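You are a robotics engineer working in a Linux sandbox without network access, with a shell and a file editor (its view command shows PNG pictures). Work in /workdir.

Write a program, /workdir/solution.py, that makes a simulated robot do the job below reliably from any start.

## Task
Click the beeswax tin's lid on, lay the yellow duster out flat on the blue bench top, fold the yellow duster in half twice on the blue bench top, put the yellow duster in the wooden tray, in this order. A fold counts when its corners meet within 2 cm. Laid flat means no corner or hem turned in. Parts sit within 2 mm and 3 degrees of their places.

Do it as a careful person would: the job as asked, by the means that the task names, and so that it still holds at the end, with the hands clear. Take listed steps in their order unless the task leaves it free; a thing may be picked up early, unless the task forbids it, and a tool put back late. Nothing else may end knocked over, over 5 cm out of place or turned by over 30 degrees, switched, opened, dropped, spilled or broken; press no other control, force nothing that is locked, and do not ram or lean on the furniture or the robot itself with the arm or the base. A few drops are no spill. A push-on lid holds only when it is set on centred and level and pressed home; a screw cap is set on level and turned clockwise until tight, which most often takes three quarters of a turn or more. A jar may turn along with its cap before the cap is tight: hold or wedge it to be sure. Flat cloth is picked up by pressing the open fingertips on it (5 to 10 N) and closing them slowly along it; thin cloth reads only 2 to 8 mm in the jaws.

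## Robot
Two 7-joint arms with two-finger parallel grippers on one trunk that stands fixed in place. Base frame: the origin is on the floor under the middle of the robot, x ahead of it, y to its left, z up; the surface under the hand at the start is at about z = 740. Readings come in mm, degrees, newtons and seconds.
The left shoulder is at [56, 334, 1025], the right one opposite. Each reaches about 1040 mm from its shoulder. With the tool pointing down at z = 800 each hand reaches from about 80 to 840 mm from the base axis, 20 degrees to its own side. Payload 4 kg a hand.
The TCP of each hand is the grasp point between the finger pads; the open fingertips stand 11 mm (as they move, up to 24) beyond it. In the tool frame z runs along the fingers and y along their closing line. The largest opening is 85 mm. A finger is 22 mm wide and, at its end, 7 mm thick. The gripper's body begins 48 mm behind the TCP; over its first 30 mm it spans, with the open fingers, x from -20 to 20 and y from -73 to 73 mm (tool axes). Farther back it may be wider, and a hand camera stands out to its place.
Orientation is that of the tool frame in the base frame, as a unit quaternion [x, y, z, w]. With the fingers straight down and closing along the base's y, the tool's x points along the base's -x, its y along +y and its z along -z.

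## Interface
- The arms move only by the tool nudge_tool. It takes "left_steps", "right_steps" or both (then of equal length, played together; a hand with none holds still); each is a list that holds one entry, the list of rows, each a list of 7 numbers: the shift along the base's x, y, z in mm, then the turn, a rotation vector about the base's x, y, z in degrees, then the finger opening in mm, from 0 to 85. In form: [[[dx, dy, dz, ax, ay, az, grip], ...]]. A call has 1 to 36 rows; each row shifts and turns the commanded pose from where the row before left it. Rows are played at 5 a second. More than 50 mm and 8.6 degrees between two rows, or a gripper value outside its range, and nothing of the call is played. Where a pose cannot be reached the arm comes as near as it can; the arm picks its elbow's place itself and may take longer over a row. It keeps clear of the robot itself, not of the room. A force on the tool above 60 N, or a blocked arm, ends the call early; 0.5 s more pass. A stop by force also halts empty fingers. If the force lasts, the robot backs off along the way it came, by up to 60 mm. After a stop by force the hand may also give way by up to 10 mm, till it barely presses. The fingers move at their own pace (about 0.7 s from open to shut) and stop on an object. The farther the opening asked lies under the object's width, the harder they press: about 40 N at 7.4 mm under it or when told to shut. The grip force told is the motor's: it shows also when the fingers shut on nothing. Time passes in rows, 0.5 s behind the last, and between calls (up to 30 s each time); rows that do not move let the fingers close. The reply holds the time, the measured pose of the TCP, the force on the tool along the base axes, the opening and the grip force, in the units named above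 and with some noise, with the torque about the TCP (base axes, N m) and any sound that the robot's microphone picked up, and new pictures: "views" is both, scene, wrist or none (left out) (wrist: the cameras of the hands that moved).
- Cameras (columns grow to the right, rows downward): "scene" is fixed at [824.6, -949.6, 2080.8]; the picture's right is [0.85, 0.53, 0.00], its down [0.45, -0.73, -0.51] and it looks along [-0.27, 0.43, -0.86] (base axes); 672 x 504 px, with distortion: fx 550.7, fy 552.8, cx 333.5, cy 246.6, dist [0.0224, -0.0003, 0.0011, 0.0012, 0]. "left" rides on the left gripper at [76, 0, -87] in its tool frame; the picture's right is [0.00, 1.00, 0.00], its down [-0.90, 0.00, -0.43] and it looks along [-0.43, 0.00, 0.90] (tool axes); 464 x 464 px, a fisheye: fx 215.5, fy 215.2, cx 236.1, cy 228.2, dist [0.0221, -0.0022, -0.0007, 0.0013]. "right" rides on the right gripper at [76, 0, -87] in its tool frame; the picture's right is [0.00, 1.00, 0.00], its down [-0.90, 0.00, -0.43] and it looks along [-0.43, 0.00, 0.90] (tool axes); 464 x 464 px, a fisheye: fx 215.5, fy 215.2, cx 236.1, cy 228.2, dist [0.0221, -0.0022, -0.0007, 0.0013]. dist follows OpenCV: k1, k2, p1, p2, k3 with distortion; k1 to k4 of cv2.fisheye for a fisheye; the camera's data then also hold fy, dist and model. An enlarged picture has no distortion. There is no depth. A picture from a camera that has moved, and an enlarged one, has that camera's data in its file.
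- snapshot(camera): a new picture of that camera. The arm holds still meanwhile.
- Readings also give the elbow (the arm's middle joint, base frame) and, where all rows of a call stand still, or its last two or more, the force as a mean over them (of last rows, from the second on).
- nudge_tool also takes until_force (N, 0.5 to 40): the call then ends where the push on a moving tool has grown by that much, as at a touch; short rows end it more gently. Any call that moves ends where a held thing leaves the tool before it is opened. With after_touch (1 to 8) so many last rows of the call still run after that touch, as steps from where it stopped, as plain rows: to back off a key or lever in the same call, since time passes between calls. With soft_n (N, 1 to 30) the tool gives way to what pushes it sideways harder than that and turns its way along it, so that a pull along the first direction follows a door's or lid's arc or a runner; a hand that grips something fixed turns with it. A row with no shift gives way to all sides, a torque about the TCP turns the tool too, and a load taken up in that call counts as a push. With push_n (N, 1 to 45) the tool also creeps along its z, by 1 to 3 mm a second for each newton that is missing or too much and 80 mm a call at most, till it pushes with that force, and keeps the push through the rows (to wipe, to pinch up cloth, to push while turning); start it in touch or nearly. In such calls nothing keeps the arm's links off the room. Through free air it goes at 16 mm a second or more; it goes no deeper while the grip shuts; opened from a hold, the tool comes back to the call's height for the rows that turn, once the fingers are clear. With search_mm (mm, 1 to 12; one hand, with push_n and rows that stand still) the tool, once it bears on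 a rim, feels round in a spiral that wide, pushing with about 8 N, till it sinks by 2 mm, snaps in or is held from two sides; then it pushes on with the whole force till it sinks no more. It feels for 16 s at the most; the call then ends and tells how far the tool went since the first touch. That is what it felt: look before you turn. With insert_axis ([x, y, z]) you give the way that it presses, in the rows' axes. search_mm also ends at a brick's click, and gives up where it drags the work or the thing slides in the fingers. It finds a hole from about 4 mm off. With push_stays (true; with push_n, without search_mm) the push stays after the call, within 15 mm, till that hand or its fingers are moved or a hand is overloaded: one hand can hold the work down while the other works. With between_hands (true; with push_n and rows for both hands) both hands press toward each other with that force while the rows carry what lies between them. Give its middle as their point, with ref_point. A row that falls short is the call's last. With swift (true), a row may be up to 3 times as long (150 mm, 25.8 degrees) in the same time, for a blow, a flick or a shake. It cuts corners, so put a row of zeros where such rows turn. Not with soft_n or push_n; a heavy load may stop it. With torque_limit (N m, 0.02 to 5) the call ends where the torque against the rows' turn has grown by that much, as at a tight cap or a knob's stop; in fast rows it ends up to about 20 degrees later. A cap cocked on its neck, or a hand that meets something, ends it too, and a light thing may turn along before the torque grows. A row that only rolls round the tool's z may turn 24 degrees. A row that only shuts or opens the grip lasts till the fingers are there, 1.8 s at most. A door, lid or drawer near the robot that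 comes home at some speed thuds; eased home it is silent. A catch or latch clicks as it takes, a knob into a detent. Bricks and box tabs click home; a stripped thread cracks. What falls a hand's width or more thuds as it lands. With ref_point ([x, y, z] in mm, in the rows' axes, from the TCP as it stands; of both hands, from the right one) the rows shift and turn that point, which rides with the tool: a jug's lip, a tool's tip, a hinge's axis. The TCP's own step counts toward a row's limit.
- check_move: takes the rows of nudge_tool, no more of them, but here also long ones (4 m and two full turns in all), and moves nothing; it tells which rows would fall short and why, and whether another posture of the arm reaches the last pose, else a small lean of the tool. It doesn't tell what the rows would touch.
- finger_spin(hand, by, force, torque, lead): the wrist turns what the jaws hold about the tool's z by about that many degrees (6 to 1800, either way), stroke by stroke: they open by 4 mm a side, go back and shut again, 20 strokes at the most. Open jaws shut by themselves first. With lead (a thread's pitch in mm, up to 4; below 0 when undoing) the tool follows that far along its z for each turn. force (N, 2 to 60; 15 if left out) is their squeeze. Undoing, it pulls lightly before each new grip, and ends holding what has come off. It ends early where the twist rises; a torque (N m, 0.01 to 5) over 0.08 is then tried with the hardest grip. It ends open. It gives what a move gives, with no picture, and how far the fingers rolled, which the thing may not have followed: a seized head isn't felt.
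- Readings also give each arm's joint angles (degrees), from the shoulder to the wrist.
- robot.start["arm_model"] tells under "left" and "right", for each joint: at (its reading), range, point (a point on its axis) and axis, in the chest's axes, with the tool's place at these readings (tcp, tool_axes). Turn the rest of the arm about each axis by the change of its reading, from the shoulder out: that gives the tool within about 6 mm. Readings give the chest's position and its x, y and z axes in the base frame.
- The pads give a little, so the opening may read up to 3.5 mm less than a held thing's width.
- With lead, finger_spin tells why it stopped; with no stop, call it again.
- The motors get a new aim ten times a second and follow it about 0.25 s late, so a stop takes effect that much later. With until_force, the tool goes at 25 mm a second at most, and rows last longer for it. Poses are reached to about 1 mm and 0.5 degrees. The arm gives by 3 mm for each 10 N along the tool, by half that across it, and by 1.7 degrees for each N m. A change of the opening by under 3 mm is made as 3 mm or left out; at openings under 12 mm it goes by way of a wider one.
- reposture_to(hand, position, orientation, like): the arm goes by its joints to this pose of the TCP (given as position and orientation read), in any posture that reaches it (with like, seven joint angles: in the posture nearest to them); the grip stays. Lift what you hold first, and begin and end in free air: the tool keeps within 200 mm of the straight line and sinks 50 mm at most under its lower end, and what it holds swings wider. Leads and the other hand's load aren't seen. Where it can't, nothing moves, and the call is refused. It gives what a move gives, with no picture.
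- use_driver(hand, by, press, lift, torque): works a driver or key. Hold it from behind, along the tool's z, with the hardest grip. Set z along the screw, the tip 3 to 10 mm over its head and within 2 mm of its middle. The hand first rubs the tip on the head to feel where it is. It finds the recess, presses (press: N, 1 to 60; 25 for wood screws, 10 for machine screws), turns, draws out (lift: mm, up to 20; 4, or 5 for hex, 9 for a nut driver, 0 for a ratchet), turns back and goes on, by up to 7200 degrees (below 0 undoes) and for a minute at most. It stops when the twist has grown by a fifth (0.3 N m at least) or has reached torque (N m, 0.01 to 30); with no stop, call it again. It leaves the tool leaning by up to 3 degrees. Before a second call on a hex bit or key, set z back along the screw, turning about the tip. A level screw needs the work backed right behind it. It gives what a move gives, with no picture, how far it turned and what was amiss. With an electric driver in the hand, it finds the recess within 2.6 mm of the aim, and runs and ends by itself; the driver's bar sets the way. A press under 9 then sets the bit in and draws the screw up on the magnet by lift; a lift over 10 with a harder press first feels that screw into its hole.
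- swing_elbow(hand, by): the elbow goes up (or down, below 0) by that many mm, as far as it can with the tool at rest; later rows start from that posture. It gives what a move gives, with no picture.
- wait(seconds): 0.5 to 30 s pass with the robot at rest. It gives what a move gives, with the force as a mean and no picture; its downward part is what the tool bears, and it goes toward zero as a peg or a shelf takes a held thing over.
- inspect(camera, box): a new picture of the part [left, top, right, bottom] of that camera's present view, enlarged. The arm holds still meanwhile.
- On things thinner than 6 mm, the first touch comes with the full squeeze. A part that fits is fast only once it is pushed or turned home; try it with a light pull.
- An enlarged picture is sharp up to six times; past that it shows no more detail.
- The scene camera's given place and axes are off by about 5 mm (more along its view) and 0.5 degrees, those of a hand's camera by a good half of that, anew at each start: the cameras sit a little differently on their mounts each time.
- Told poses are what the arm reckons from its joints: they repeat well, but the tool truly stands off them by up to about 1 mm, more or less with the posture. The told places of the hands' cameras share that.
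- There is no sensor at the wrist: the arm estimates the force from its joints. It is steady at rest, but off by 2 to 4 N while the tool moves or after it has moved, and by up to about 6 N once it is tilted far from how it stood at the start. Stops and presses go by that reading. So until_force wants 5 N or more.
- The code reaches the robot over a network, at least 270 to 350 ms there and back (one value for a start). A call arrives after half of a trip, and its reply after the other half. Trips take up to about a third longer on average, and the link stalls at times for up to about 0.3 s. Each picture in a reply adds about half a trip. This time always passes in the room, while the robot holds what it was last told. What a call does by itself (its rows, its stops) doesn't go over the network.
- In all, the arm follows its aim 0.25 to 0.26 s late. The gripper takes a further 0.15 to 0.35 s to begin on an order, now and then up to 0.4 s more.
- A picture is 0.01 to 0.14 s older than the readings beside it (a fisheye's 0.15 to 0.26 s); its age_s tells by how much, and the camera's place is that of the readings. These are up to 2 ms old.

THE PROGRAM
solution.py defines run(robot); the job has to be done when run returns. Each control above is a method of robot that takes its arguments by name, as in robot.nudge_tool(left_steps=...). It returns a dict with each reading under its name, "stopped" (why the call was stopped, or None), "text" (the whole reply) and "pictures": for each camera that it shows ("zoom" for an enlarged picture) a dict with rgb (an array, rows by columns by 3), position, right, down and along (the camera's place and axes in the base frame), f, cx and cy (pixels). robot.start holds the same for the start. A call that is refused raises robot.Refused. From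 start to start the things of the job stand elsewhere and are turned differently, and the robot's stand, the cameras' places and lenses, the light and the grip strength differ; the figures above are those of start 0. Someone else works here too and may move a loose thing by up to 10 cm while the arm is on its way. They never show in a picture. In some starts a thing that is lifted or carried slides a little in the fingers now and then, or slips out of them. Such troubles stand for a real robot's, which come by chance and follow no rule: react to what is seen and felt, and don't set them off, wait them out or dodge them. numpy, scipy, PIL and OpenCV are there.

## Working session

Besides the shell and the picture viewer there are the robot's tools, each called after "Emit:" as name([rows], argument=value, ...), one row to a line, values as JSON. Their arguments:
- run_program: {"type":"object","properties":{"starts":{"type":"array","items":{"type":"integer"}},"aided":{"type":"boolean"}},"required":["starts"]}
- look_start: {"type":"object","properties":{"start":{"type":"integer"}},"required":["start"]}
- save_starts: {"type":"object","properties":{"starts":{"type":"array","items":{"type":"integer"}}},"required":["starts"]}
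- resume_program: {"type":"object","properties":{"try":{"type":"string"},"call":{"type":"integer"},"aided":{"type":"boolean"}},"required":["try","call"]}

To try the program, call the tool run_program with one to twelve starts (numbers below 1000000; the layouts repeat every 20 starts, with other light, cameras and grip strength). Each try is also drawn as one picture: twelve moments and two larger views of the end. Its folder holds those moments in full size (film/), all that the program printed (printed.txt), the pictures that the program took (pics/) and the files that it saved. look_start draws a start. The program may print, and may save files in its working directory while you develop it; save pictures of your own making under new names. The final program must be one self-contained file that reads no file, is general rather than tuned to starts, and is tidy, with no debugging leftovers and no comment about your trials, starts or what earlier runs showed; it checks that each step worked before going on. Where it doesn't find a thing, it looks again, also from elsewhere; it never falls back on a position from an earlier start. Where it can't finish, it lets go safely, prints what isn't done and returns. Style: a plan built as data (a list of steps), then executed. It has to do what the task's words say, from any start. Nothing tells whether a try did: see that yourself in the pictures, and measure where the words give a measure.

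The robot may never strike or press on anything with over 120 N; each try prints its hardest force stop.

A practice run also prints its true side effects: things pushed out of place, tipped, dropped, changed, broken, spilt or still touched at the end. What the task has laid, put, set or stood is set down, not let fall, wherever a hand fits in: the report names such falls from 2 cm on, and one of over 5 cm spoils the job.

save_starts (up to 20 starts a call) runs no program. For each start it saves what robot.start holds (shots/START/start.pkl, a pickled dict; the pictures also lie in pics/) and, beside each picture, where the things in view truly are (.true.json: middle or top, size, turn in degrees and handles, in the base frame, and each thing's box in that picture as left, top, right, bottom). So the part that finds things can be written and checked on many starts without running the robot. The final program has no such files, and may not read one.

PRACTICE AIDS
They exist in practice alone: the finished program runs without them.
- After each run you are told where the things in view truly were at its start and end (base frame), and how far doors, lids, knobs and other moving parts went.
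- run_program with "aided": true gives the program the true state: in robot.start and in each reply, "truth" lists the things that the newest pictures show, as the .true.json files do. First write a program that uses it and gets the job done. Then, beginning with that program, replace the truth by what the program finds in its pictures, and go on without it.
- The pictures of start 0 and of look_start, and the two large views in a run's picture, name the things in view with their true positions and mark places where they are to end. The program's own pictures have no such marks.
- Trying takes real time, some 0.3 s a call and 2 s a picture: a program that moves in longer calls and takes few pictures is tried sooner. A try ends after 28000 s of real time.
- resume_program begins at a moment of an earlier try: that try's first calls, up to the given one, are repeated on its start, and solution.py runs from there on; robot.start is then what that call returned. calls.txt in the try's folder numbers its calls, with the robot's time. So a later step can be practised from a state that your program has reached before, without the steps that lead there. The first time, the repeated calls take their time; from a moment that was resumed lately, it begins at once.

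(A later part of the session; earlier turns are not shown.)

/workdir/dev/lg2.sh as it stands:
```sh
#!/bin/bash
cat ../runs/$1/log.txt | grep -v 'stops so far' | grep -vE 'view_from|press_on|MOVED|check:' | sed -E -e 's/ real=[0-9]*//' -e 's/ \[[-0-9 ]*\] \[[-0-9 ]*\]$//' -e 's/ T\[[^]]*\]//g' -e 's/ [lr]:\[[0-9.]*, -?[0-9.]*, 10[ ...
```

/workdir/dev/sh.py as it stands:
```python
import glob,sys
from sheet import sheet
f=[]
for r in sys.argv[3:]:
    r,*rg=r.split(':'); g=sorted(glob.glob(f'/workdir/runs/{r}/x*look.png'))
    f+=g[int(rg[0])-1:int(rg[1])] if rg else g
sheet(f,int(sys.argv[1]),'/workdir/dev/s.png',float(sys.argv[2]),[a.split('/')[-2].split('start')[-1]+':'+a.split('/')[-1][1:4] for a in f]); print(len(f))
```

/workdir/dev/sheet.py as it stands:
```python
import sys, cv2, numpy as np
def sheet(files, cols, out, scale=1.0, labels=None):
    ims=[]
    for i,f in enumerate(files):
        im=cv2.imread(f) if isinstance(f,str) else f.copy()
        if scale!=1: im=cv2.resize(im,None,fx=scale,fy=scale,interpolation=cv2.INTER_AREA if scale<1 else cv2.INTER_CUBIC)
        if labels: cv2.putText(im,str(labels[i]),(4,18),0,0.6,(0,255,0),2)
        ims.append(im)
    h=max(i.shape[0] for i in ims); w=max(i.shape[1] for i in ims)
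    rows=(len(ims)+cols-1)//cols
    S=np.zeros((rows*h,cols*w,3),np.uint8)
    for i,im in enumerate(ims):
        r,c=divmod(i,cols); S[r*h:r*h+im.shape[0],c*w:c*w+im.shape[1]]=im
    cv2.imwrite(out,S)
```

```bash
cd /workdir/dev; python3 sm.py '042_start1?'
```

```text
===== 042_start10
 1 #49 t76 A0.23 h0.49 000 fl[59,55] s190,172,115,135 | o0.21 [102,159,60,75,79,175] => tip tn-50 g8.7/17
 2 #67 t110 A0.30 h0.41 000 fl[27] s198,108,276,156 | o0.28 [54,215,88,90,169,143] => tip tn40 g9.3/13
 3 #85 t143 A0.29 h0.50 000 fl[29] s295,136,264,29 | o0.28 [30,264,69,203,248,224] => tip tn27 g2.9/19
 4 #103 t179 A0.56 h0.43 000 fl[] s300,86,388,218 | o0.52 [145,243,176,246,99,383] => tip^ tn-10 g2.9/20
 5 #121 t212 A0.58 h0.43 000 fl[97] s327,330,138,231 | o0.55 [176,157,248,214,34,353] => hem117 tn70 g2.3/20 0.0/16 !the pinch did not take the cloth well
 6 #138 t240 A0.58 h0.44 000 fl[94] s327,330,132,236 | o0.54 [177,158,249,214,35,356] => hem189 tn70 g2.3/20 3.2/20
 7 #156 t276 A0.85 h0.73 000 fl[68] s246,333,278,335 | o0.8 [330,171,301,232,342,401] => hem281 tn-89 g2.3/20 2.3/20
 8 #174 t315 A0.94 h1.00 000 fl[] s329,285,333,313 | o0.89 [327,310,326,287,446,439] => hem285 tn-6 g2.3/20 2.3/20
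 9 #191 t350 A0.95 h0.97 000 fl[] s322,290,334,334 | o0.91 [331,330,320,290,467,430] => hem289 tn10 g2.3/20 2.3/20
10 #209 t386 A1.02 h1.00 000 fl[] s334,300,338,338 | o0.97 [334,335,331,302,458,463] => hem293 tn-94 g2.3/20 2.3/20
11 #225 t421 A1.03 h1.00 100 fl[] s334,330,330,330 | o0.97 [326,325,327,334,463,466] => two^ tn1 g2.9/20 3.5/19
12 #249 t461 A0.51 h0.68 010 fl[] s339,148,344,166 | o0.48 [5,337,6,334,336,335] SLANT => tip^ tn89 g3.5/20
13 #267 t497 A0.28 h0.54 000 fl[35] s162,181,158,163 | o0.27 [39,12,33,45,32,24] => hem117 tn107 g3.5/20 4.1/10
14 #283 t531 A0.69 h0.86 000 fl[] s225,312,176,325 | o0.65 [173,221,313,255,252,397] => hem279 tn79 g2.3/19 2.3/20
15 #301 t568 A0.97 h1.00 000 fl[] s335,303,333,306 | o0.92 [331,301,333,304,452,447] => hem289 tn3 g2.3/20 2.9/19
16 #318 t601 A1.05 h0.98 000 fl[12] s336,334,332,330 | o0.98 [323,325,332,330,465,461] => hem289 tn-1 g2.3/16 2.3/17
17 #337 t640 A0.98 h1.00 000 fl[] s338,307,334,312 | o0.94 [334,303,332,313,455,453] => hem293 tn2 g2.3/19 2.3/20
18 #354 t673 A1.03 h1.00 100 fl[] s334,330,331,328 | o0.98 [330,327,332,326,462,468] !the hands cannot get at the duster
===== 042_start11
 !stopped in row 6 (left hand): the held t !the tin or its lid is not where it was s LEFT !stopped in row 4 (left hand): the held t
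 1 #97 t146 A0.24 h0.46 000 fl[27,25,20] s191,142,119,181 | o0.22 [98,206,76,156,128,242] => tip tn106 g5.5/18
 2 #113 t181 A0.40 h0.40 000 fl[72] s388,97,357,29 | o0.37 [250,305,96,150,57,400] => hem133 tn17 g3.5/13 8.2/17
 3 #129 t215 A0.67 h0.71 000 fl[] s304,206,304,223 | o0.63 [222,300,201,302,376,359] => hem193 tn-26 g3.1/14 2.3/42
 4 #146 t247 A0.91 h0.77 000 fl[] s276,323,300,301 | o0.86 [270,290,318,258,410,392] => hem281 tn-88 g2.3/41 2.3/42
 5 #164 t281 A1.04 h1.00 100 fl[] s329,323,330,333 | o0.98 [326,316,330,331,471,451] => two^ tn-3 g3.1/42 2.3/42
 6 #188 t322 A0.52 h0.68 000 fl[] s341,168,338,143 | o0.5 [334,7,334,6,340,328] => hem293 tn0 g4.7/41 4.7/42
 7 #205 t353 A0.37 h0.64 000 fl[] s334,110,343,110 | o0.36 [329,8,331,8,336,324] => tip tn-4 g10.9/37
 8 #221 t388 A0.35 h0.61 000 fl[67,16,12] s330,104,326,82 | o0.32 [156,21,332,164,172,318] => hem269 tn-3 g2.3/17 2.7/41
 9 #240 t422 A0.41 h0.69 000 fl[28,19] s331,91,278,191 | o0.39 [200,46,318,184,224,276] => tip^ tn-101 g3.1/39
10 #256 t456 A0.42 h0.86 000 fl[37] s385,16,340,134 | o0.4 [234,139,179,224,369,110] => tip tn1 g2.3/42
11 #274 t493 A0.44 h0.59 000 fl[38] s404,39,418,64 | o0.43 [157,279,266,231,436,123] => tip tn-2 g2.7/10
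12 #290 t528 A0.42 h0.41 000 fl[32] s424,60,417,41 | o0.4 [180,268,223,231,448,63] => tip tn-3 g8.6/42
13 #306 t561 A0.42 h0.42 000 fl[32] s427,59,415,39 | o0.41 [181,265,226,230,446,66] => tip tn-28 g10.9/42
14 #322 t595 A0.53 h0.48 000 fl[19] s425,67,383,42 | o0.51 [148,273,243,189,421,56] => tip^ tn36 g2.3/42
15 #340 t633 A0.42 h0.58 000 fl[58,37] s401,58,379,13 | o0.4 [86,295,297,103,364,25] => tip tn-55 g3.1/42
16 #357 t674 A0.29 h0.38 000 fl[] s184,107,221,234 | o0.27 [218,229,194,169,186,49] => tip tn23 g2.3/42
17 #375 t712 A0.46 h0.61 000 fl[46,36] s412,80,373,41 | o0.43 [262,163,203,222,417,85] => tip tn-121 g2.3/15
18 #391 t747 A0.52 h0.80 000 fl[61] s382,80,428,59 | o0.5 [203,294,265,182,443,139] => tip tn-57 g2.3/42
19 #409 t786 A0.50 h0.69 000 fl[50] s395,16,433,124 | o0.48 [274,181,205,306,453,102] => tip tn-6 g2.3/14
20 #425 t820 A0.44 h0.60 000 fl[62] s431,48,377,78 | o0.42 [270,162,205,227,430,56] => tip tn-16 g2.3/16
21 #441 t852 A0.48 h0.72 000 fl[47] s402,67,446,41 | o0.46 [200,318,247,206,452,120] => tip tn6 g2.7/42
22 #459 t892 A0.42 h0.52 000 fl[30] s421,35,402,92 | o0.4 [286,149,196,253,435,75] => tip tn-24 g2.3/42
23 #477 t930 A0.41 h0.69 000 fl[56,10] s382,71,382,55 | o0.39 [222,197,116,322,418,105]
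===== 042_start13
 1 #54 t87 A0.22 h0.48 000 fl[58] s161,154,125,129 | o0.2 [114,144,97,94,84,200] => tip tn-15 g10.0/38
 2 #70 t120 A0.44 h0.60 000 fl[77,27] s384,48,408,69 | o0.42 [184,245,321,97,413,89] => hem289 tn7 g10.7/39 3.0/39
 3 #87 t156 A0.71 h0.99 000 fl[45,19] s334,160,366,265 | o0.67 [335,247,320,191,428,352] => hem293 tn-17 g2.2/39 2.2/39
 4 #104 t191 A1.01 h0.98 000 fl[] s333,332,334,301 | o0.96 [330,316,330,332,469,454] => hem285 tn-5 g2.2/32 2.2/39
 5 #121 t228 A1.03 h1.00 100 fl[] s338,332,334,315 | o0.98 [338,311,333,336,460,472] => two^ tn-1 g3.0/38 2.2/38
 6 #145 t275 A0.53 h0.67 010 fl[11] s337,164,337,152 | o0.51 [336,11,338,6,332,342] SLANT => tip^ tn90 g3.3/39
 7 #165 t316 A0.27 h0.56 001 fl[15] s172,167,159,149 | o0.26 [13,8,34,37,11,29] => hem113 tn85 g8.5/33 4.4/23
 8 #178 t355 A0.32 h0.53 000 fl[] s175,138,260,114 | o0.31 [218,131,101,18,114,212] => tip tn-48 g2.2/39
 9 #196 t391 A0.49 h0.55 000 fl[] s392,63,389,30 | o0.47 [162,169,305,267,142,422] => tip^ tn0 g3.0/39
10 #214 t430 A0.47 h0.67 000 fl[19,19] s216,272,361,113 | o0.45 [207,275,273,147,158,328] => hem213 tn110 g1.9/39 2.2/39
11 #233 t474 A0.73 h0.72 000 fl[85] s236,333,247,293 | o0.69 [145,327,213,263,325,356] => hem289 tn91 g1.9/38 3.0/10
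12 #251 t514 A0.97 h1.00 000 fl[] s337,292,320,314 | o0.92 [295,320,315,334,454,441] => hem289 tn-3 g2.2/39 2.2/38
13 #268 t549 A1.05 h1.00 100 fl[] s334,333,334,329 | o0.99 [329,329,327,334,469,464] => two^ tn-1 g2.2/39 3.7/16
14 #290 t586 A0.51 h0.67 010 fl[] s339,157,346,167 | o0.48 [5,334,4,337,339,332] TWO => two^ tn-89 g3.7/39 3.7/39
15 #309 t625 A0.27 h0.54 001 fl[] s165,170,162,167 | o0.25 [8,9,10,12,3,18] => tip^ tn-90 g6.7/32
   IN TRAY | o0.24 [26,4,4,24,23,4]
===== 042_start14
 1 #51 t80 A0.23 h0.52 000 fl[57] s179,161,116,164 | o0.22 [101,164,64,80,85,179] => tip tn15 g6.8/21
 2 #66 t116 A0.22 h0.57 000 fl[23,21] s171,70,244,123 | o0.22 [102,236,105,89,191,160] => tip tn-64 g3.5/34
 3 #82 t149 A0.43 h0.44 000 fl[] s241,152,272,186 | o0.4 [59,223,180,283,177,297] => tip^ tn59 g10.0/28
 4 #98 t182 A0.43 h0.71 000 fl[60,42,14] s356,90,288,117 | o0.42 [112,206,125,154,261,150] => hem185 tn11 g2.4/34 8.1/14
 5 #118 t220 A0.49 h0.67 000 fl[29,18] s325,181,330,91 | o0.47 [164,304,318,67,338,215] => hem281 tn18 g2.4/34 2.4/34
 6 #135 t255 A0.84 h0.97 000 fl[] s317,312,295,268 | o0.8 [310,241,314,314,432,400] => hem266 tn-6 g2.4/28 2.4/34
 7 #153 t291 A0.99 h1.00 000 fl[] s333,299,331,319 | o0.96 [332,321,334,302,454,459] => hem289 tn-8 g2.4/34 2.4/34
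 8 #171 t329 A0.98 h1.00 000 fl[] s334,292,335,328 | o0.94 [335,329,333,292,469,441] => hem285 tn-79 g2.4/29 2.4/34
 9 #189 t366 A1.02 h1.00 100 fl[] s335,331,329,316 | o0.97 [329,326,317,336,455,470] => two^ tn3 g11.9/32 3.2/34 !the pinch did not take the cloth well
10 #208 t401 A0.92 h1.00 000 fl[] s330,282,329,292 | o0.88 [282,327,292,331,434,439] => hem281 tn6 g2.7/34 2.4/34
11 #226 t438 A1.04 h1.00 100 fl[] s337,328,336,330 | o0.99 [328,333,333,337,470,472] => two^ tn-0 g2.4/34 3.2/34
12 #250 t479 A0.51 h0.68 010 fl[] s338,145,346,164 | o0.49 [5,337,2,337,338,336] ONE => tip^ tn90 g4.1/34
13 #270 t522 A0.27 h0.54 001 fl[] s167,170,169,162 | o0.26 [15,2,3,14,15,4] => hem117 tn90 g1.9/34 6.5/18
14 #285 t558 A0.30 h0.85 000 fl[] s215,153,195,137 | o0.29 [232,26,15,267,254,36] => tip tn-55 g5.1/10
15 #300 t593 A0.32 h0.71 000 fl[] s249,168,157,132 | o0.31 [236,21,21,252,234,18] => tip tn-15 g1.9/34
16 #318 t631 A0.47 h0.66 000 fl[] s391,104,414,38 | o0.46 [268,184,248,249,448,137] => hem233 tn25 g2.4/30 6.5/18
17 #337 t668 A0.55 h0.56 000 fl[] s313,159,258,271 | o0.53 [287,112,171,271,327,241] => hem185 tn24 g2.7/34 2.4/34
18 #354 t704 A0.84 h0.73 000 fl[] s312,313,244,303 | o0.79 [316,290,181,299,313,432] => hem282 tn94 g2.4/34 2.4/16
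19 #373 t742 A0.96 h1.00 000 fl[] s328,307,329,300 | o0.92 [305,333,300,326,460,434] => hem285 tn-4 g2.4/34 2.4/34
20 #393 t782 A0.99 h1.00 000 fl[] s332,318,329,308 | o0.95 [321,329,310,330,468,444] => hem285 tn-5 g2.4/34 2.4/34
21 #410 t817 A1.04 h1.00 100 fl[] s335,331,335,335 | o0.98 [331,333,333,333,478,463] => two^ tn-0 g2.7/11 3.2/33
22 #434 t858 A0.51 h0.68 010 fl[] s339,145,347,167 | o0.49 [7,336,13,335,342,329] SLANT => tip^ tn89 g4.3/34
23 #452 t894 A0.27 h0.53 001 fl[] s163,173,167,166 | o0.26 [14,6,12,18,11,12] => tip^ tn-90 g8.9/32
   IN TRAY | o0.25 [20,6,22,35,14,18]
===== 042_start18
 1 #48 t76 A0.22 h0.58 000 fl[53,15] s187,147,129,116 | o0.21 [123,158,63,66,73,180] => tip tn-20 g5.6/23
 2 #66 t112 A0.30 h0.85 000 fl[55,15,13] s274,44,302,101 | o0.29 [91,251,181,153,317,129] => tip tn-10 g2.4/31
 3 #84 t149 A0.27 h0.27 000 fl[34] s317,38,320,94 | o0.26 [241,29,67,311,244,77] => tip tn38 g2.8/31
 4 #100 t185 A0.46 h0.75 000 fl[] s322,228,345,57 | o0.44 [133,231,325,201,198,331] => hem285 tn25 g3.1/15 2.4/32
 5 #117 t219 A0.96 h1.00 000 fl[] s326,302,333,316 | o0.92 [329,302,326,318,449,453] => hem289 tn-1 g2.4/32 2.4/32
 6 #138 t264 A0.95 h1.00 000 fl[] s331,309,334,295 | o0.91 [334,308,335,298,452,451] => hem289 tn2 g2.4/31 2.4/32
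 7 #156 t299 A0.97 h0.99 000 fl[] s330,303,334,324 | o0.93 [335,305,333,324,461,457] => hem289 tn1 g2.4/32 2.4/32
 8 #175 t337 A0.94 h1.00 000 fl[] s334,297,333,296 | o0.9 [334,301,337,298,451,448] => hem285 tn-2 g2.4/32 2.8/14
 9 #194 t378 A0.94 h1.00 000 fl[] s334,299,333,297 | o0.89 [332,301,336,299,451,447] => hem289 tn-0 g2.4/32 2.4/32
10 #211 t412 A1.01 h1.00 000 fl[] s333,308,337,331 | o0.97 [336,311,335,334,463,468] => hem289 tn3 g2.4/32 2.4/32
11 #229 t450 A0.93 h1.00 000 fl[] s331,296,334,296 | o0.89 [334,297,335,297,450,445] => hem289 tn-0 g2.4/32 2.4/32
12 #246 t485 A0.95 h0.98 000 fl[] s332,302,334,299 | o0.91 [335,303,331,301,455,443] => hem289 tn-6 g2.4/32 2.4/32
13 #267 t527 A0.93 h1.00 000 fl[] s335,294,333,293 | o0.91 [333,296,336,296,447,446] => hem289 tn0 g2.4/32 2.4/32
14 #284 t562 A1.01 h0.99 000 fl[] s334,312,334,333 | o0.97 [336,315,335,335,465,469] => hem289 tn2 g2.4/31 2.8/11
15 #302 t599 A0.93 h1.00 000 fl[] s334,295,334,298 | o0.9 [334,297,335,300,449,448] => hem265 tn1 g2.4/32 2.4/32
16 #323 t642 A0.94 h1.00 000 fl[] s334,300,334,292 | o0.9 [336,302,336,296,446,454] => hem289 tn-1 g2.8/12 2.8/13
17 #338 t673 A0.95 h1.00 000 fl[] s331,300,337,304 | o0.91 [337,300,332,307,454,450] => hem285 tn-3 g9.4/27 3.1/32
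18 #354 t705 A0.76 h0.62 000 fl[] s319,267,335,245 | o0.73 [336,237,317,216,399,396] => hem133 tn88 g3.8/32 3.5/10
19 #371 t740 A0.81 h0.66 000 fl[] s267,331,276,301 | o0.77 [269,264,333,252,398,392] => hem209 tn-2 g2.4/32 2.8/12
20 #388 t776 A0.85 h0.75 000 fl[] s298,318,292,284 | o0.83 [274,259,320,265,407,383] => hem225 tn-0 g2.4/13 2.4/32
21 #406 t810 A0.84 h0.75 000 fl[] s283,323,291,330 | o0.82 [318,258,323,271,423,408] => hem221 tn-6 g2.4/10 2.4/31
22 #425 t847 A1.00 h1.00 000 fl[] s330,304,325,333 | o0.96 [330,326,306,330,447,466] => hem289 tn-94 g2.4/32 3.5/10
23 #443 t891 A1.01 h1.00 100 fl[] s333,326,326,324 | o0.96 [324,328,332,324,456,469] => two^ tn2 g2.8/32 2.8/32
24 #467 t931 A0.52 h0.69 010 fl[14] s330,167,327,161 | o0.5 [335,24,332,13,320,347] SLANT => tip^ tn-89 g6.3/16
25 #485 t969 A0.27 h0.56 000 fl[23] s181,157,158,139 | o0.26 [8,49,23,19,42,26]
===== 042_start19
 1 #48 t72 A0.23 h0.35 000 fl[50,23] s168,173,125,150 | o0.21 [124,154,64,76,84,179] => tip tn-25 g5.1/18
 2 #66 t107 A0.35 h0.61 000 fl[21,19,18,11] s305,140,294,69 | o0.34 [94,287,167,197,316,220] => hem197 tn39 g5.1/12 4.5/44
 3 #84 t141 A0.53 h0.79 000 fl[12] s321,207,328,119 | o0.52 [191,280,134,329,364,322] => hem293 tn-12 g2.6/44 2.6/44
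 4 #101 t173 A1.05 h1.00 100 fl[] s336,333,335,320 | o0.99 [334,332,318,335,471,462] => two^ tn3 g2.6/43 2.6/44
 5 #126 t215 A0.53 h0.69 010 fl[14] s338,167,334,162 | o0.52 [10,332,16,335,342,325] SLANT => tip^ tn-89 g2.9/42
 6 #146 t254 A0.28 h0.54 000 fl[25] s155,166,158,194 | o0.26 [28,38,39,6,43,30] => hem129 tn-83 g3.5/44 8.0/35
 7 #161 t288 A0.23 h0.47 000 fl[23,14] s157,146,186,114 | o0.22 [35,169,180,17,195,32] => tip tn79 g6.7/38
 8 #176 t324 A0.23 h0.48 000 fl[19] s163,129,177,121 | o0.21 [29,151,146,11,156,33] => tip tn-17 g5.8/38
 9 #193 t360 A0.25 h0.49 000 fl[18] s172,135,179,125 | o0.24 [53,142,128,8,135,51] => tip tn11 g6.7/20
10 #208 t391 A0.25 h0.49 000 fl[17] s180,133,179,118 | o0.24 [51,124,110,15,121,61] => tip tn4 g6.7/30
11 #223 t422 A0.25 h0.49 000 fl[19] s171,135,174,122 | o0.24 [44,136,125,29,139,67] => tip tn0 g6.7/38
12 #238 t456 A0.27 h0.58 000 fl[18,13] s166,160,156,125 | o0.25 [49,173,190,5,188,45] => tip tn16 g8.0/39
13 #253 t488 A0.26 h0.51 000 fl[21] s111,162,174,134 | o0.24 [54,172,190,15,179,49] => tip tn11 g6.4/24
14 #268 t518 A0.25 h0.51 000 fl[27,15] s177,110,168,122 | o0.24 [47,132,144,11,154,42] => tip tn-58 g4.8/19
15 #283 t548 A0.33 h0.51 000 fl[] s256,146,194,134 | o0.31 [46,273,275,17,292,35] => tip tn7 g1.9/44
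16 #301 t579 A0.51 h0.39 000 fl[56] s320,26,408,211 | o0.48 [121,278,305,154,395,129] => hem177 tn37 g3.2/43 2.9/44
17 #320 t614 A0.39 h0.52 000 fl[34] s224,261,298,138 | o0.37 [140,294,245,190,351,249] => hem153 tn29 g3.8/15 2.6/44
18 #337 t646 A0.53 h0.48 000 fl[13] s258,316,232,218 | o0.51 [201,187,313,231,382,232] => tip^ tn-65 g2.6/44
19 #355 t683 A0.38 h0.46 000 fl[58,42,29,29,23,13] s366,96,423,54 | o0.37 [184,204,263,164,387,95] => tip tn-30 g3.5/11
20 #371 t716 A0.43 h0.68 000 fl[29] s429,34,431,29 | o0.42 [239,200,226,252,439,91] => tip tn15 g5.8/17
21 #387 t748 A0.41 h0.60 000 fl[] s369,57,314,120 | o0.39 [220,135,154,228,332,32] => tip^ tn-20 g2.9/44
22 #405 t782 A0.32 h0.63 000 fl[51,43,41,38,16] s303,161,281,68 | o0.31 [283,107,102,247,323,45] => tip tn-4 g6.7/13
23 #423 t817 A0.34 h0.67 000 fl[44,40,26,14] s321,190,376,14 | o0.33 [315,189,180,260,373,62] => tip tn-17 g4.5/13
24 #439 t853 A0.37 h0.55 000 fl[43,36] s391,39,418,77 | o0.37 [192,254,225,269,443,101] => tip tn7 g2.6/44
25 #457 t890 A0.41 h0.57 000 fl[37,30] s346,44,266,144 | o0.39 [26,304,298,42,298,27] => tip tn24 g1.9/44
26 #475 t927 A0.45 h0.61 000 fl[42,29] s323,29,368,166 | o0.43 [115,321,305,79,351,47]
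```

```bash
cd /workdir/dev; python3 sh.py 6 0.46 042_start18:4:17 042_start0:7:16; ./lg2.sh 042_start18 250 | grep -E 'SEEN|cloth|CARRY' | sed -n 13,39p | cut -c1-220
```

```text
24
   SEEN x005_look #117 area 0.96 hemmed 1.00 flaps [] flat 0 once 0 twice 0 [325.6 302.4 332.9 316.1] [ 349.2 -323.8  651.6 -316.9  644.    15.8  328.2    1.2]
   cloth [[645, 11, 748], [650, -318, 744], [348, -325, 741], [327, 0, 741]] top 757.0 open 0.92 DIST [329, 302, 326, 318, 449, 453]
   CARRY over False turn -1 width 289 left bite [589.4 -11.6] az -175 yaw -85 lean [ 0. -0.] -> [660.  -15.5 744. ] yaw -90; right bite [ 593.5 -298. ] az 180 yaw 90 lean [0. 0.] -> [ 660.  -304.5  744. ] yaw 90;
   SEEN x006_look #138 area 0.95 hemmed 1.00 flaps [] flat 0 once 0 twice 0 [331.  309.2 333.8 295.4] [ 422.2 -316.   731.4 -319.8  726.9   13.9  431.6   14.9]
   cloth [[729, 13, 741], [730, -321, 743], [422, -319, 741], [431, 16, 742]] top 757.0 open 0.91 DIST [334, 308, 335, 298, 452, 451]
   CARRY over False turn 2 width 289 left bite [489.2  -9.2] az -3 yaw -93 lean [-0. -0.] -> [400.   -5.5 744. ] yaw -90; right bite [ 481. -298.] az 0 yaw 90 lean [0. 0.] -> [ 400.  -294.5  744. ] yaw 90;
   SEEN x007_look #156 area 0.97 hemmed 0.99 flaps [] flat 0 once 0 twice 0 [329.9 303.3 334.4 323.8] [ 334.2 -318.4  637.4 -311.4  639.8   22.9  316.3   10.9]
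   cloth [[640, 23, 741], [637, -312, 743], [332, -320, 741], [316, 13, 741]] top 755.0 open 0.93 DIST [335, 305, 333, 324, 461, 457]
   CARRY over False turn 1 width 289 left bite [582.4  -0.2] az -178 yaw -88 lean [ 0. -0.] -> [670.  -15.5 744. ] yaw -90; right bite [ 579.  -289.1] az 179 yaw 89 lean [0. 0.] -> [ 670.  -304.5  744. ] yaw 90;
   SEEN x008_look #175 area 0.94 hemmed 1.00 flaps [] flat 0 once 0 twice 0 [334.5 297.1 333.3 295.9] [ 440.1 -337.4  737.  -325.8  727.8    7.4  432.1   -3.1]
   cloth [[728, 7, 741], [738, -327, 742], [437, -338, 741], [430, -1, 742]] top 757.0 open 0.9 DIST [334, 301, 337, 298, 451, 448]
   CARRY over False turn -2 width 285 left bite [670.8 -19.2] az -177 yaw -87 lean [ 0.4 -8. ] -> [660.  -17.5 744. ] yaw -90; right bite [ 679.1 -306.7] az -177 yaw 93 lean [-0.  0.] -> [ 660.  -302.5  744. ] yaw 90;
   SEEN x009_look #194 area 0.94 hemmed 1.00 flaps [] flat 0 once 0 twice 0 [334.4 298.8 332.6 296.8] [ 432.1 -326.4  730.8 -320.6  725.9   11.9  429.2    7.9]
   cloth [[728, 11, 741], [730, -321, 742], [429, -327, 741], [429, 9, 742]] top 753.0 open 0.89 DIST [332, 301, 336, 299, 451, 447]
   CARRY over False turn -0 width 289 left bite [486.5 -15.2] az -2 yaw -92 lean [-0. -0.] -> [420.   -5.5 744. ] yaw -90; right bite [ 489.  -303.3] az 2 yaw 92 lean [-0.  0.] -> [ 420.  -294.5  744. ] yaw 90;
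   SEEN x010_look #211 area 1.01 hemmed 1.00 flaps [] flat 0 once 0 twice 0 [333.4 308.  337.1 330.8] [ 349.2 -312.6  657.  -323.8  674.8   12.8  344.1   20.8]
   cloth [[676, 12, 741], [658, -324, 743], [347, -314, 741], [342, 21, 742]] top 754.0 open 0.97 DIST [336, 311, 335, 334, 463, 468]
   CARRY over False turn 3 width 289 left bite [617.1  -9.2] az 178 yaw -92 lean [-0. -0.] -> [660.  -15.5 744. ] yaw -90; right bite [ 601.  -300.3] az 178 yaw 88 lean [0. 0.] -> [ 660.  -304.5  744. ] yaw 90;
   SEEN x011_look #229 area 0.93 hemmed 1.00 flaps [] flat 0 once 0 twice 0 [330.9 296.4 333.7 296.4] [ 432.6 -323.9  728.9 -321.9  729.4   11.8  433.1    7. ]
   cloth [[730, 11, 741], [729, -323, 742], [432, -326, 741], [433, 9, 742]] top 752.0 open 0.89 DIST [334, 297, 335, 297, 450, 445]
   CARRY over False turn -0 width 289 left bite [490.3 -16.9] az -4 yaw -94 lean [-0. -0.] -> [420.  -15.5 744. ] yaw -90; right bite [ 491.5 -305.8] az -2 yaw 88 lean [0. 0.] -> [ 420.  -304.5  744. ] yaw 90;
   SEEN x012_look #246 area 0.95 hemmed 0.98 flaps [] flat 0 once 0 twice 0 [332.3 301.7 334.1 298.7] [ 345.1 -324.9  644.4 -287.8  609.4   44.4  313.2    5.8]
   cloth [[610, 44, 741], [644, -289, 743], [343, -325, 741], [312, 5, 742]] top 762.0 open 0.91 DIST [335, 303, 331, 301, 455, 443]
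   CARRY over False turn -6 width 289 left bite [553.6  17.2] az -174 yaw -84 lean [ 0. -0.] -> [660.  -15.5 744. ] yaw -90; right bite [ 584.  -273.6] az -173 yaw 97 lean [-0.  0.] -> [ 660.  -304.5  744. ] yaw 90;
   SEEN x013_look #267 area 0.93 hemmed 1.00 flaps [] flat 0 once 0 twice 0 [334.9 294.4 333.4 293.4] [ 434.2 -322.4  728.6 -324.4  729.9    8.9  436.6   12.4]
   cloth [[732, 8, 741], [728, -325, 742], [432, -324, 741], [436, 12, 742]] top 752.0 open 0.91 DIST [333, 296, 336, 296, 447, 446]
   CARRY over False turn 0 width 289 left bite [493.2 -14.8] az -5 yaw -95 lean [-0. -0.] -> [420.  -15.5 744. ] yaw -90; right bite [ 491.  -299.3] az 2 yaw 92 lean [-0.  0.] -> [ 420.  -304.5  744. ] yaw 90;
```

View /workdir/dev/s.png

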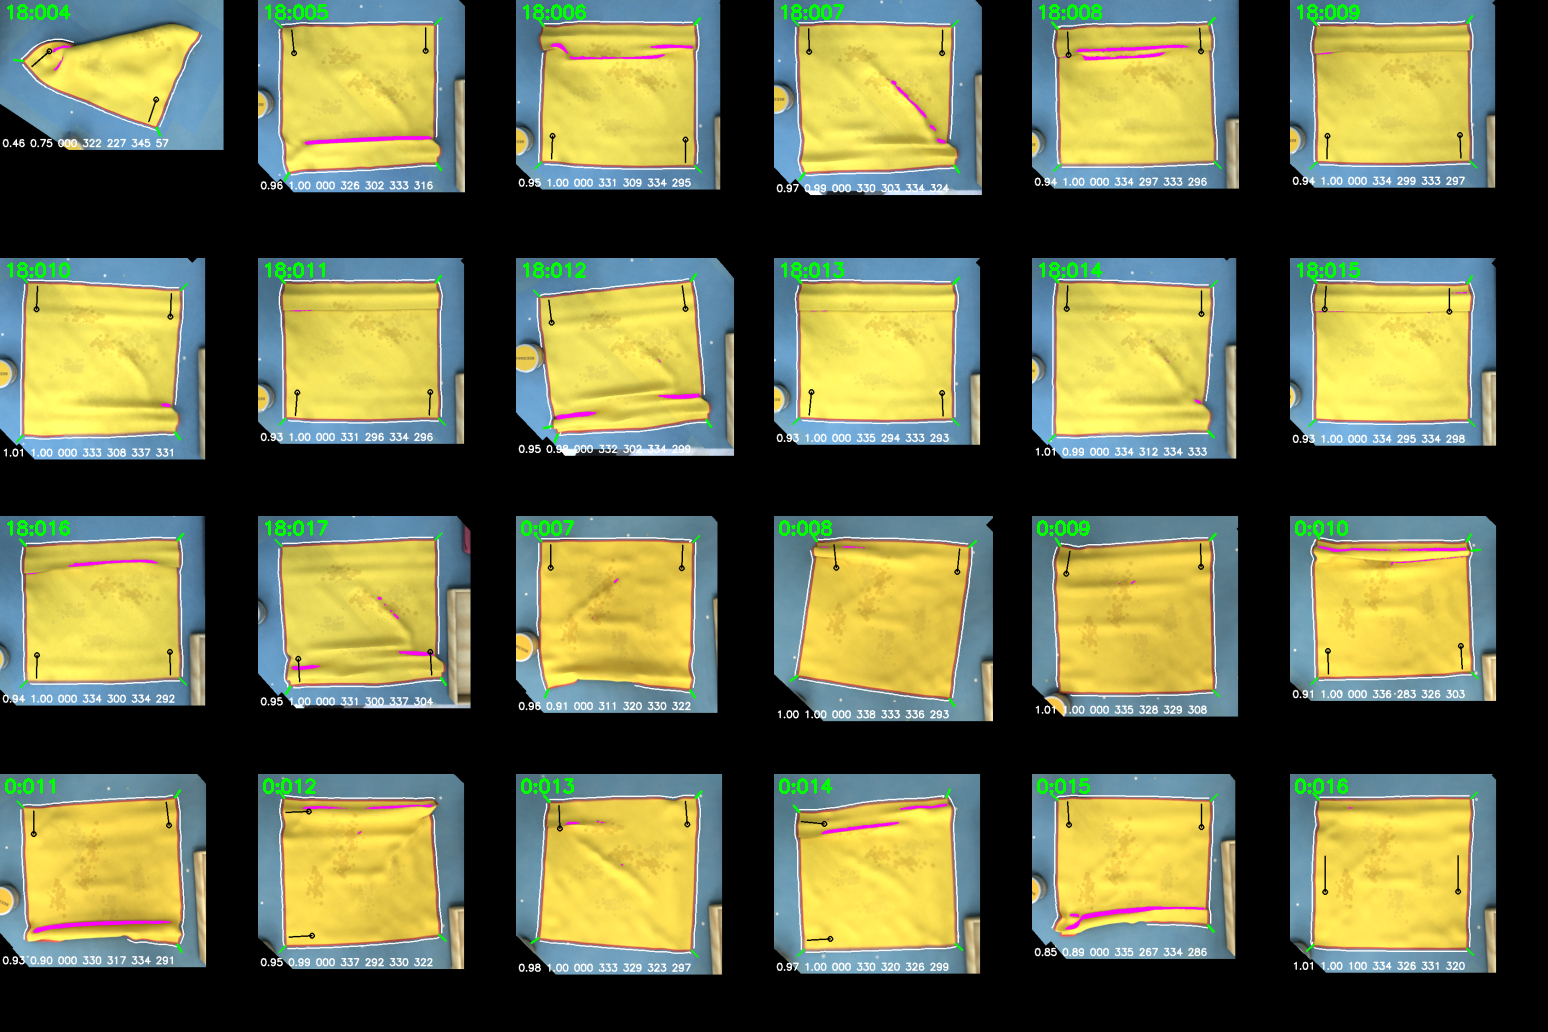

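```bash
cd /workdir/dev; python3 sh.py 6 0.46 042_start3:1:24
```

```text
24
```

View /workdir/dev/s.png

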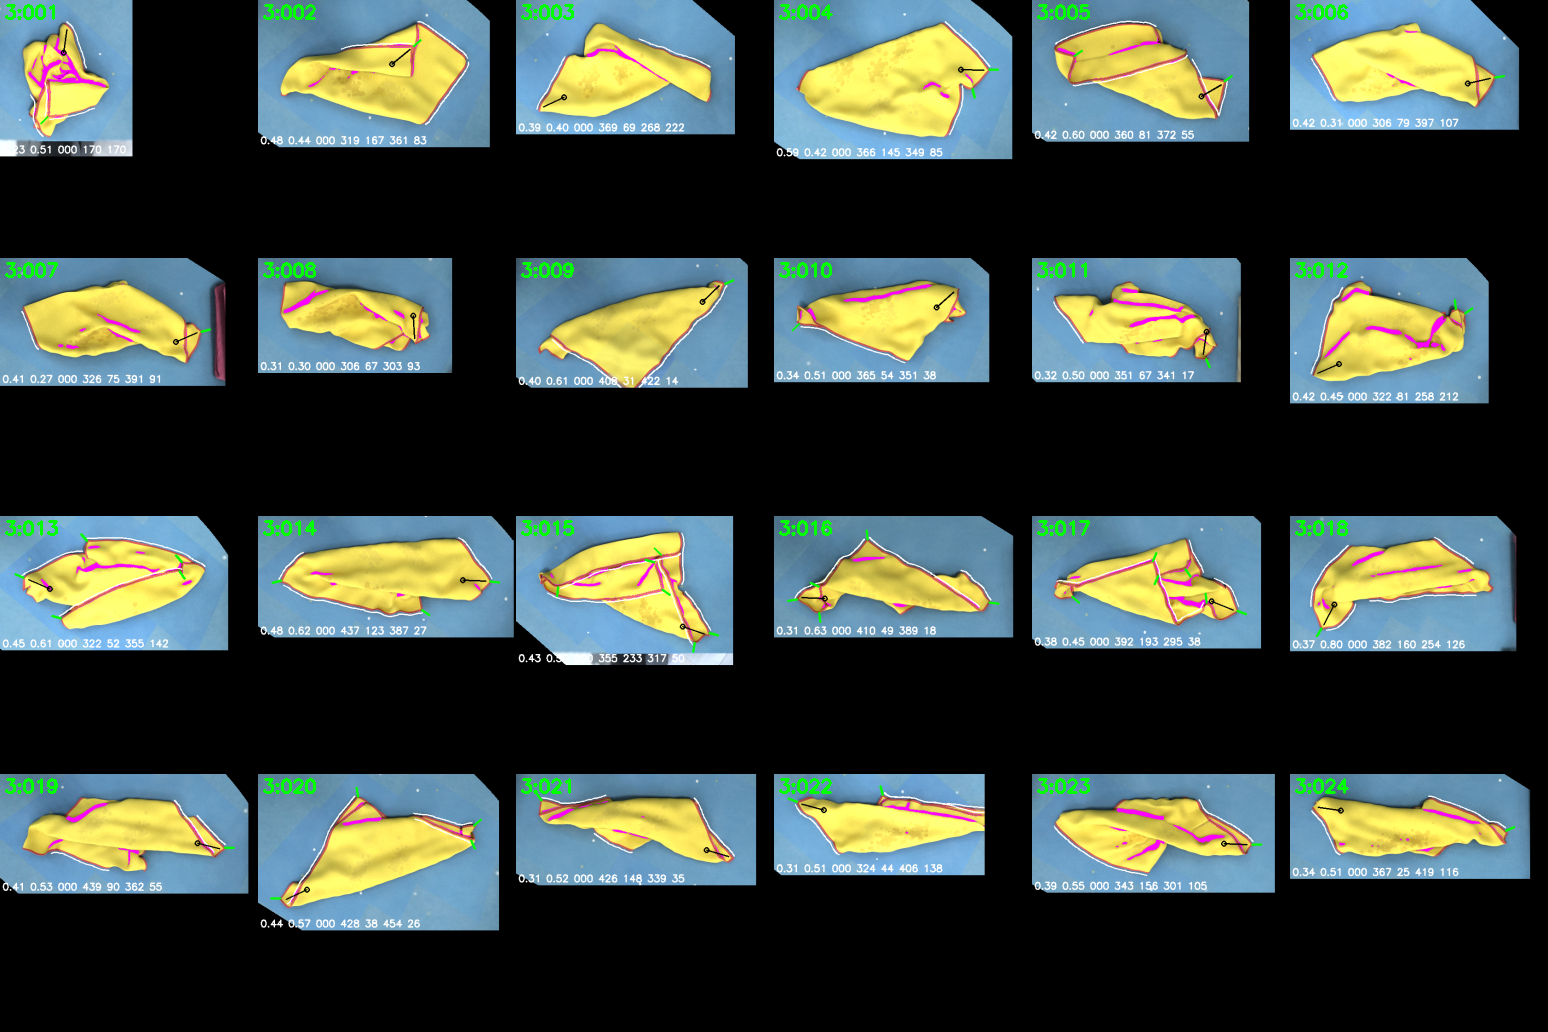

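```bash
cd /workdir/dev; python3 sh.py 7 0.40 042_start2:1:14 042_start8:1:14 042_start11:6:12
```

```text
35
```

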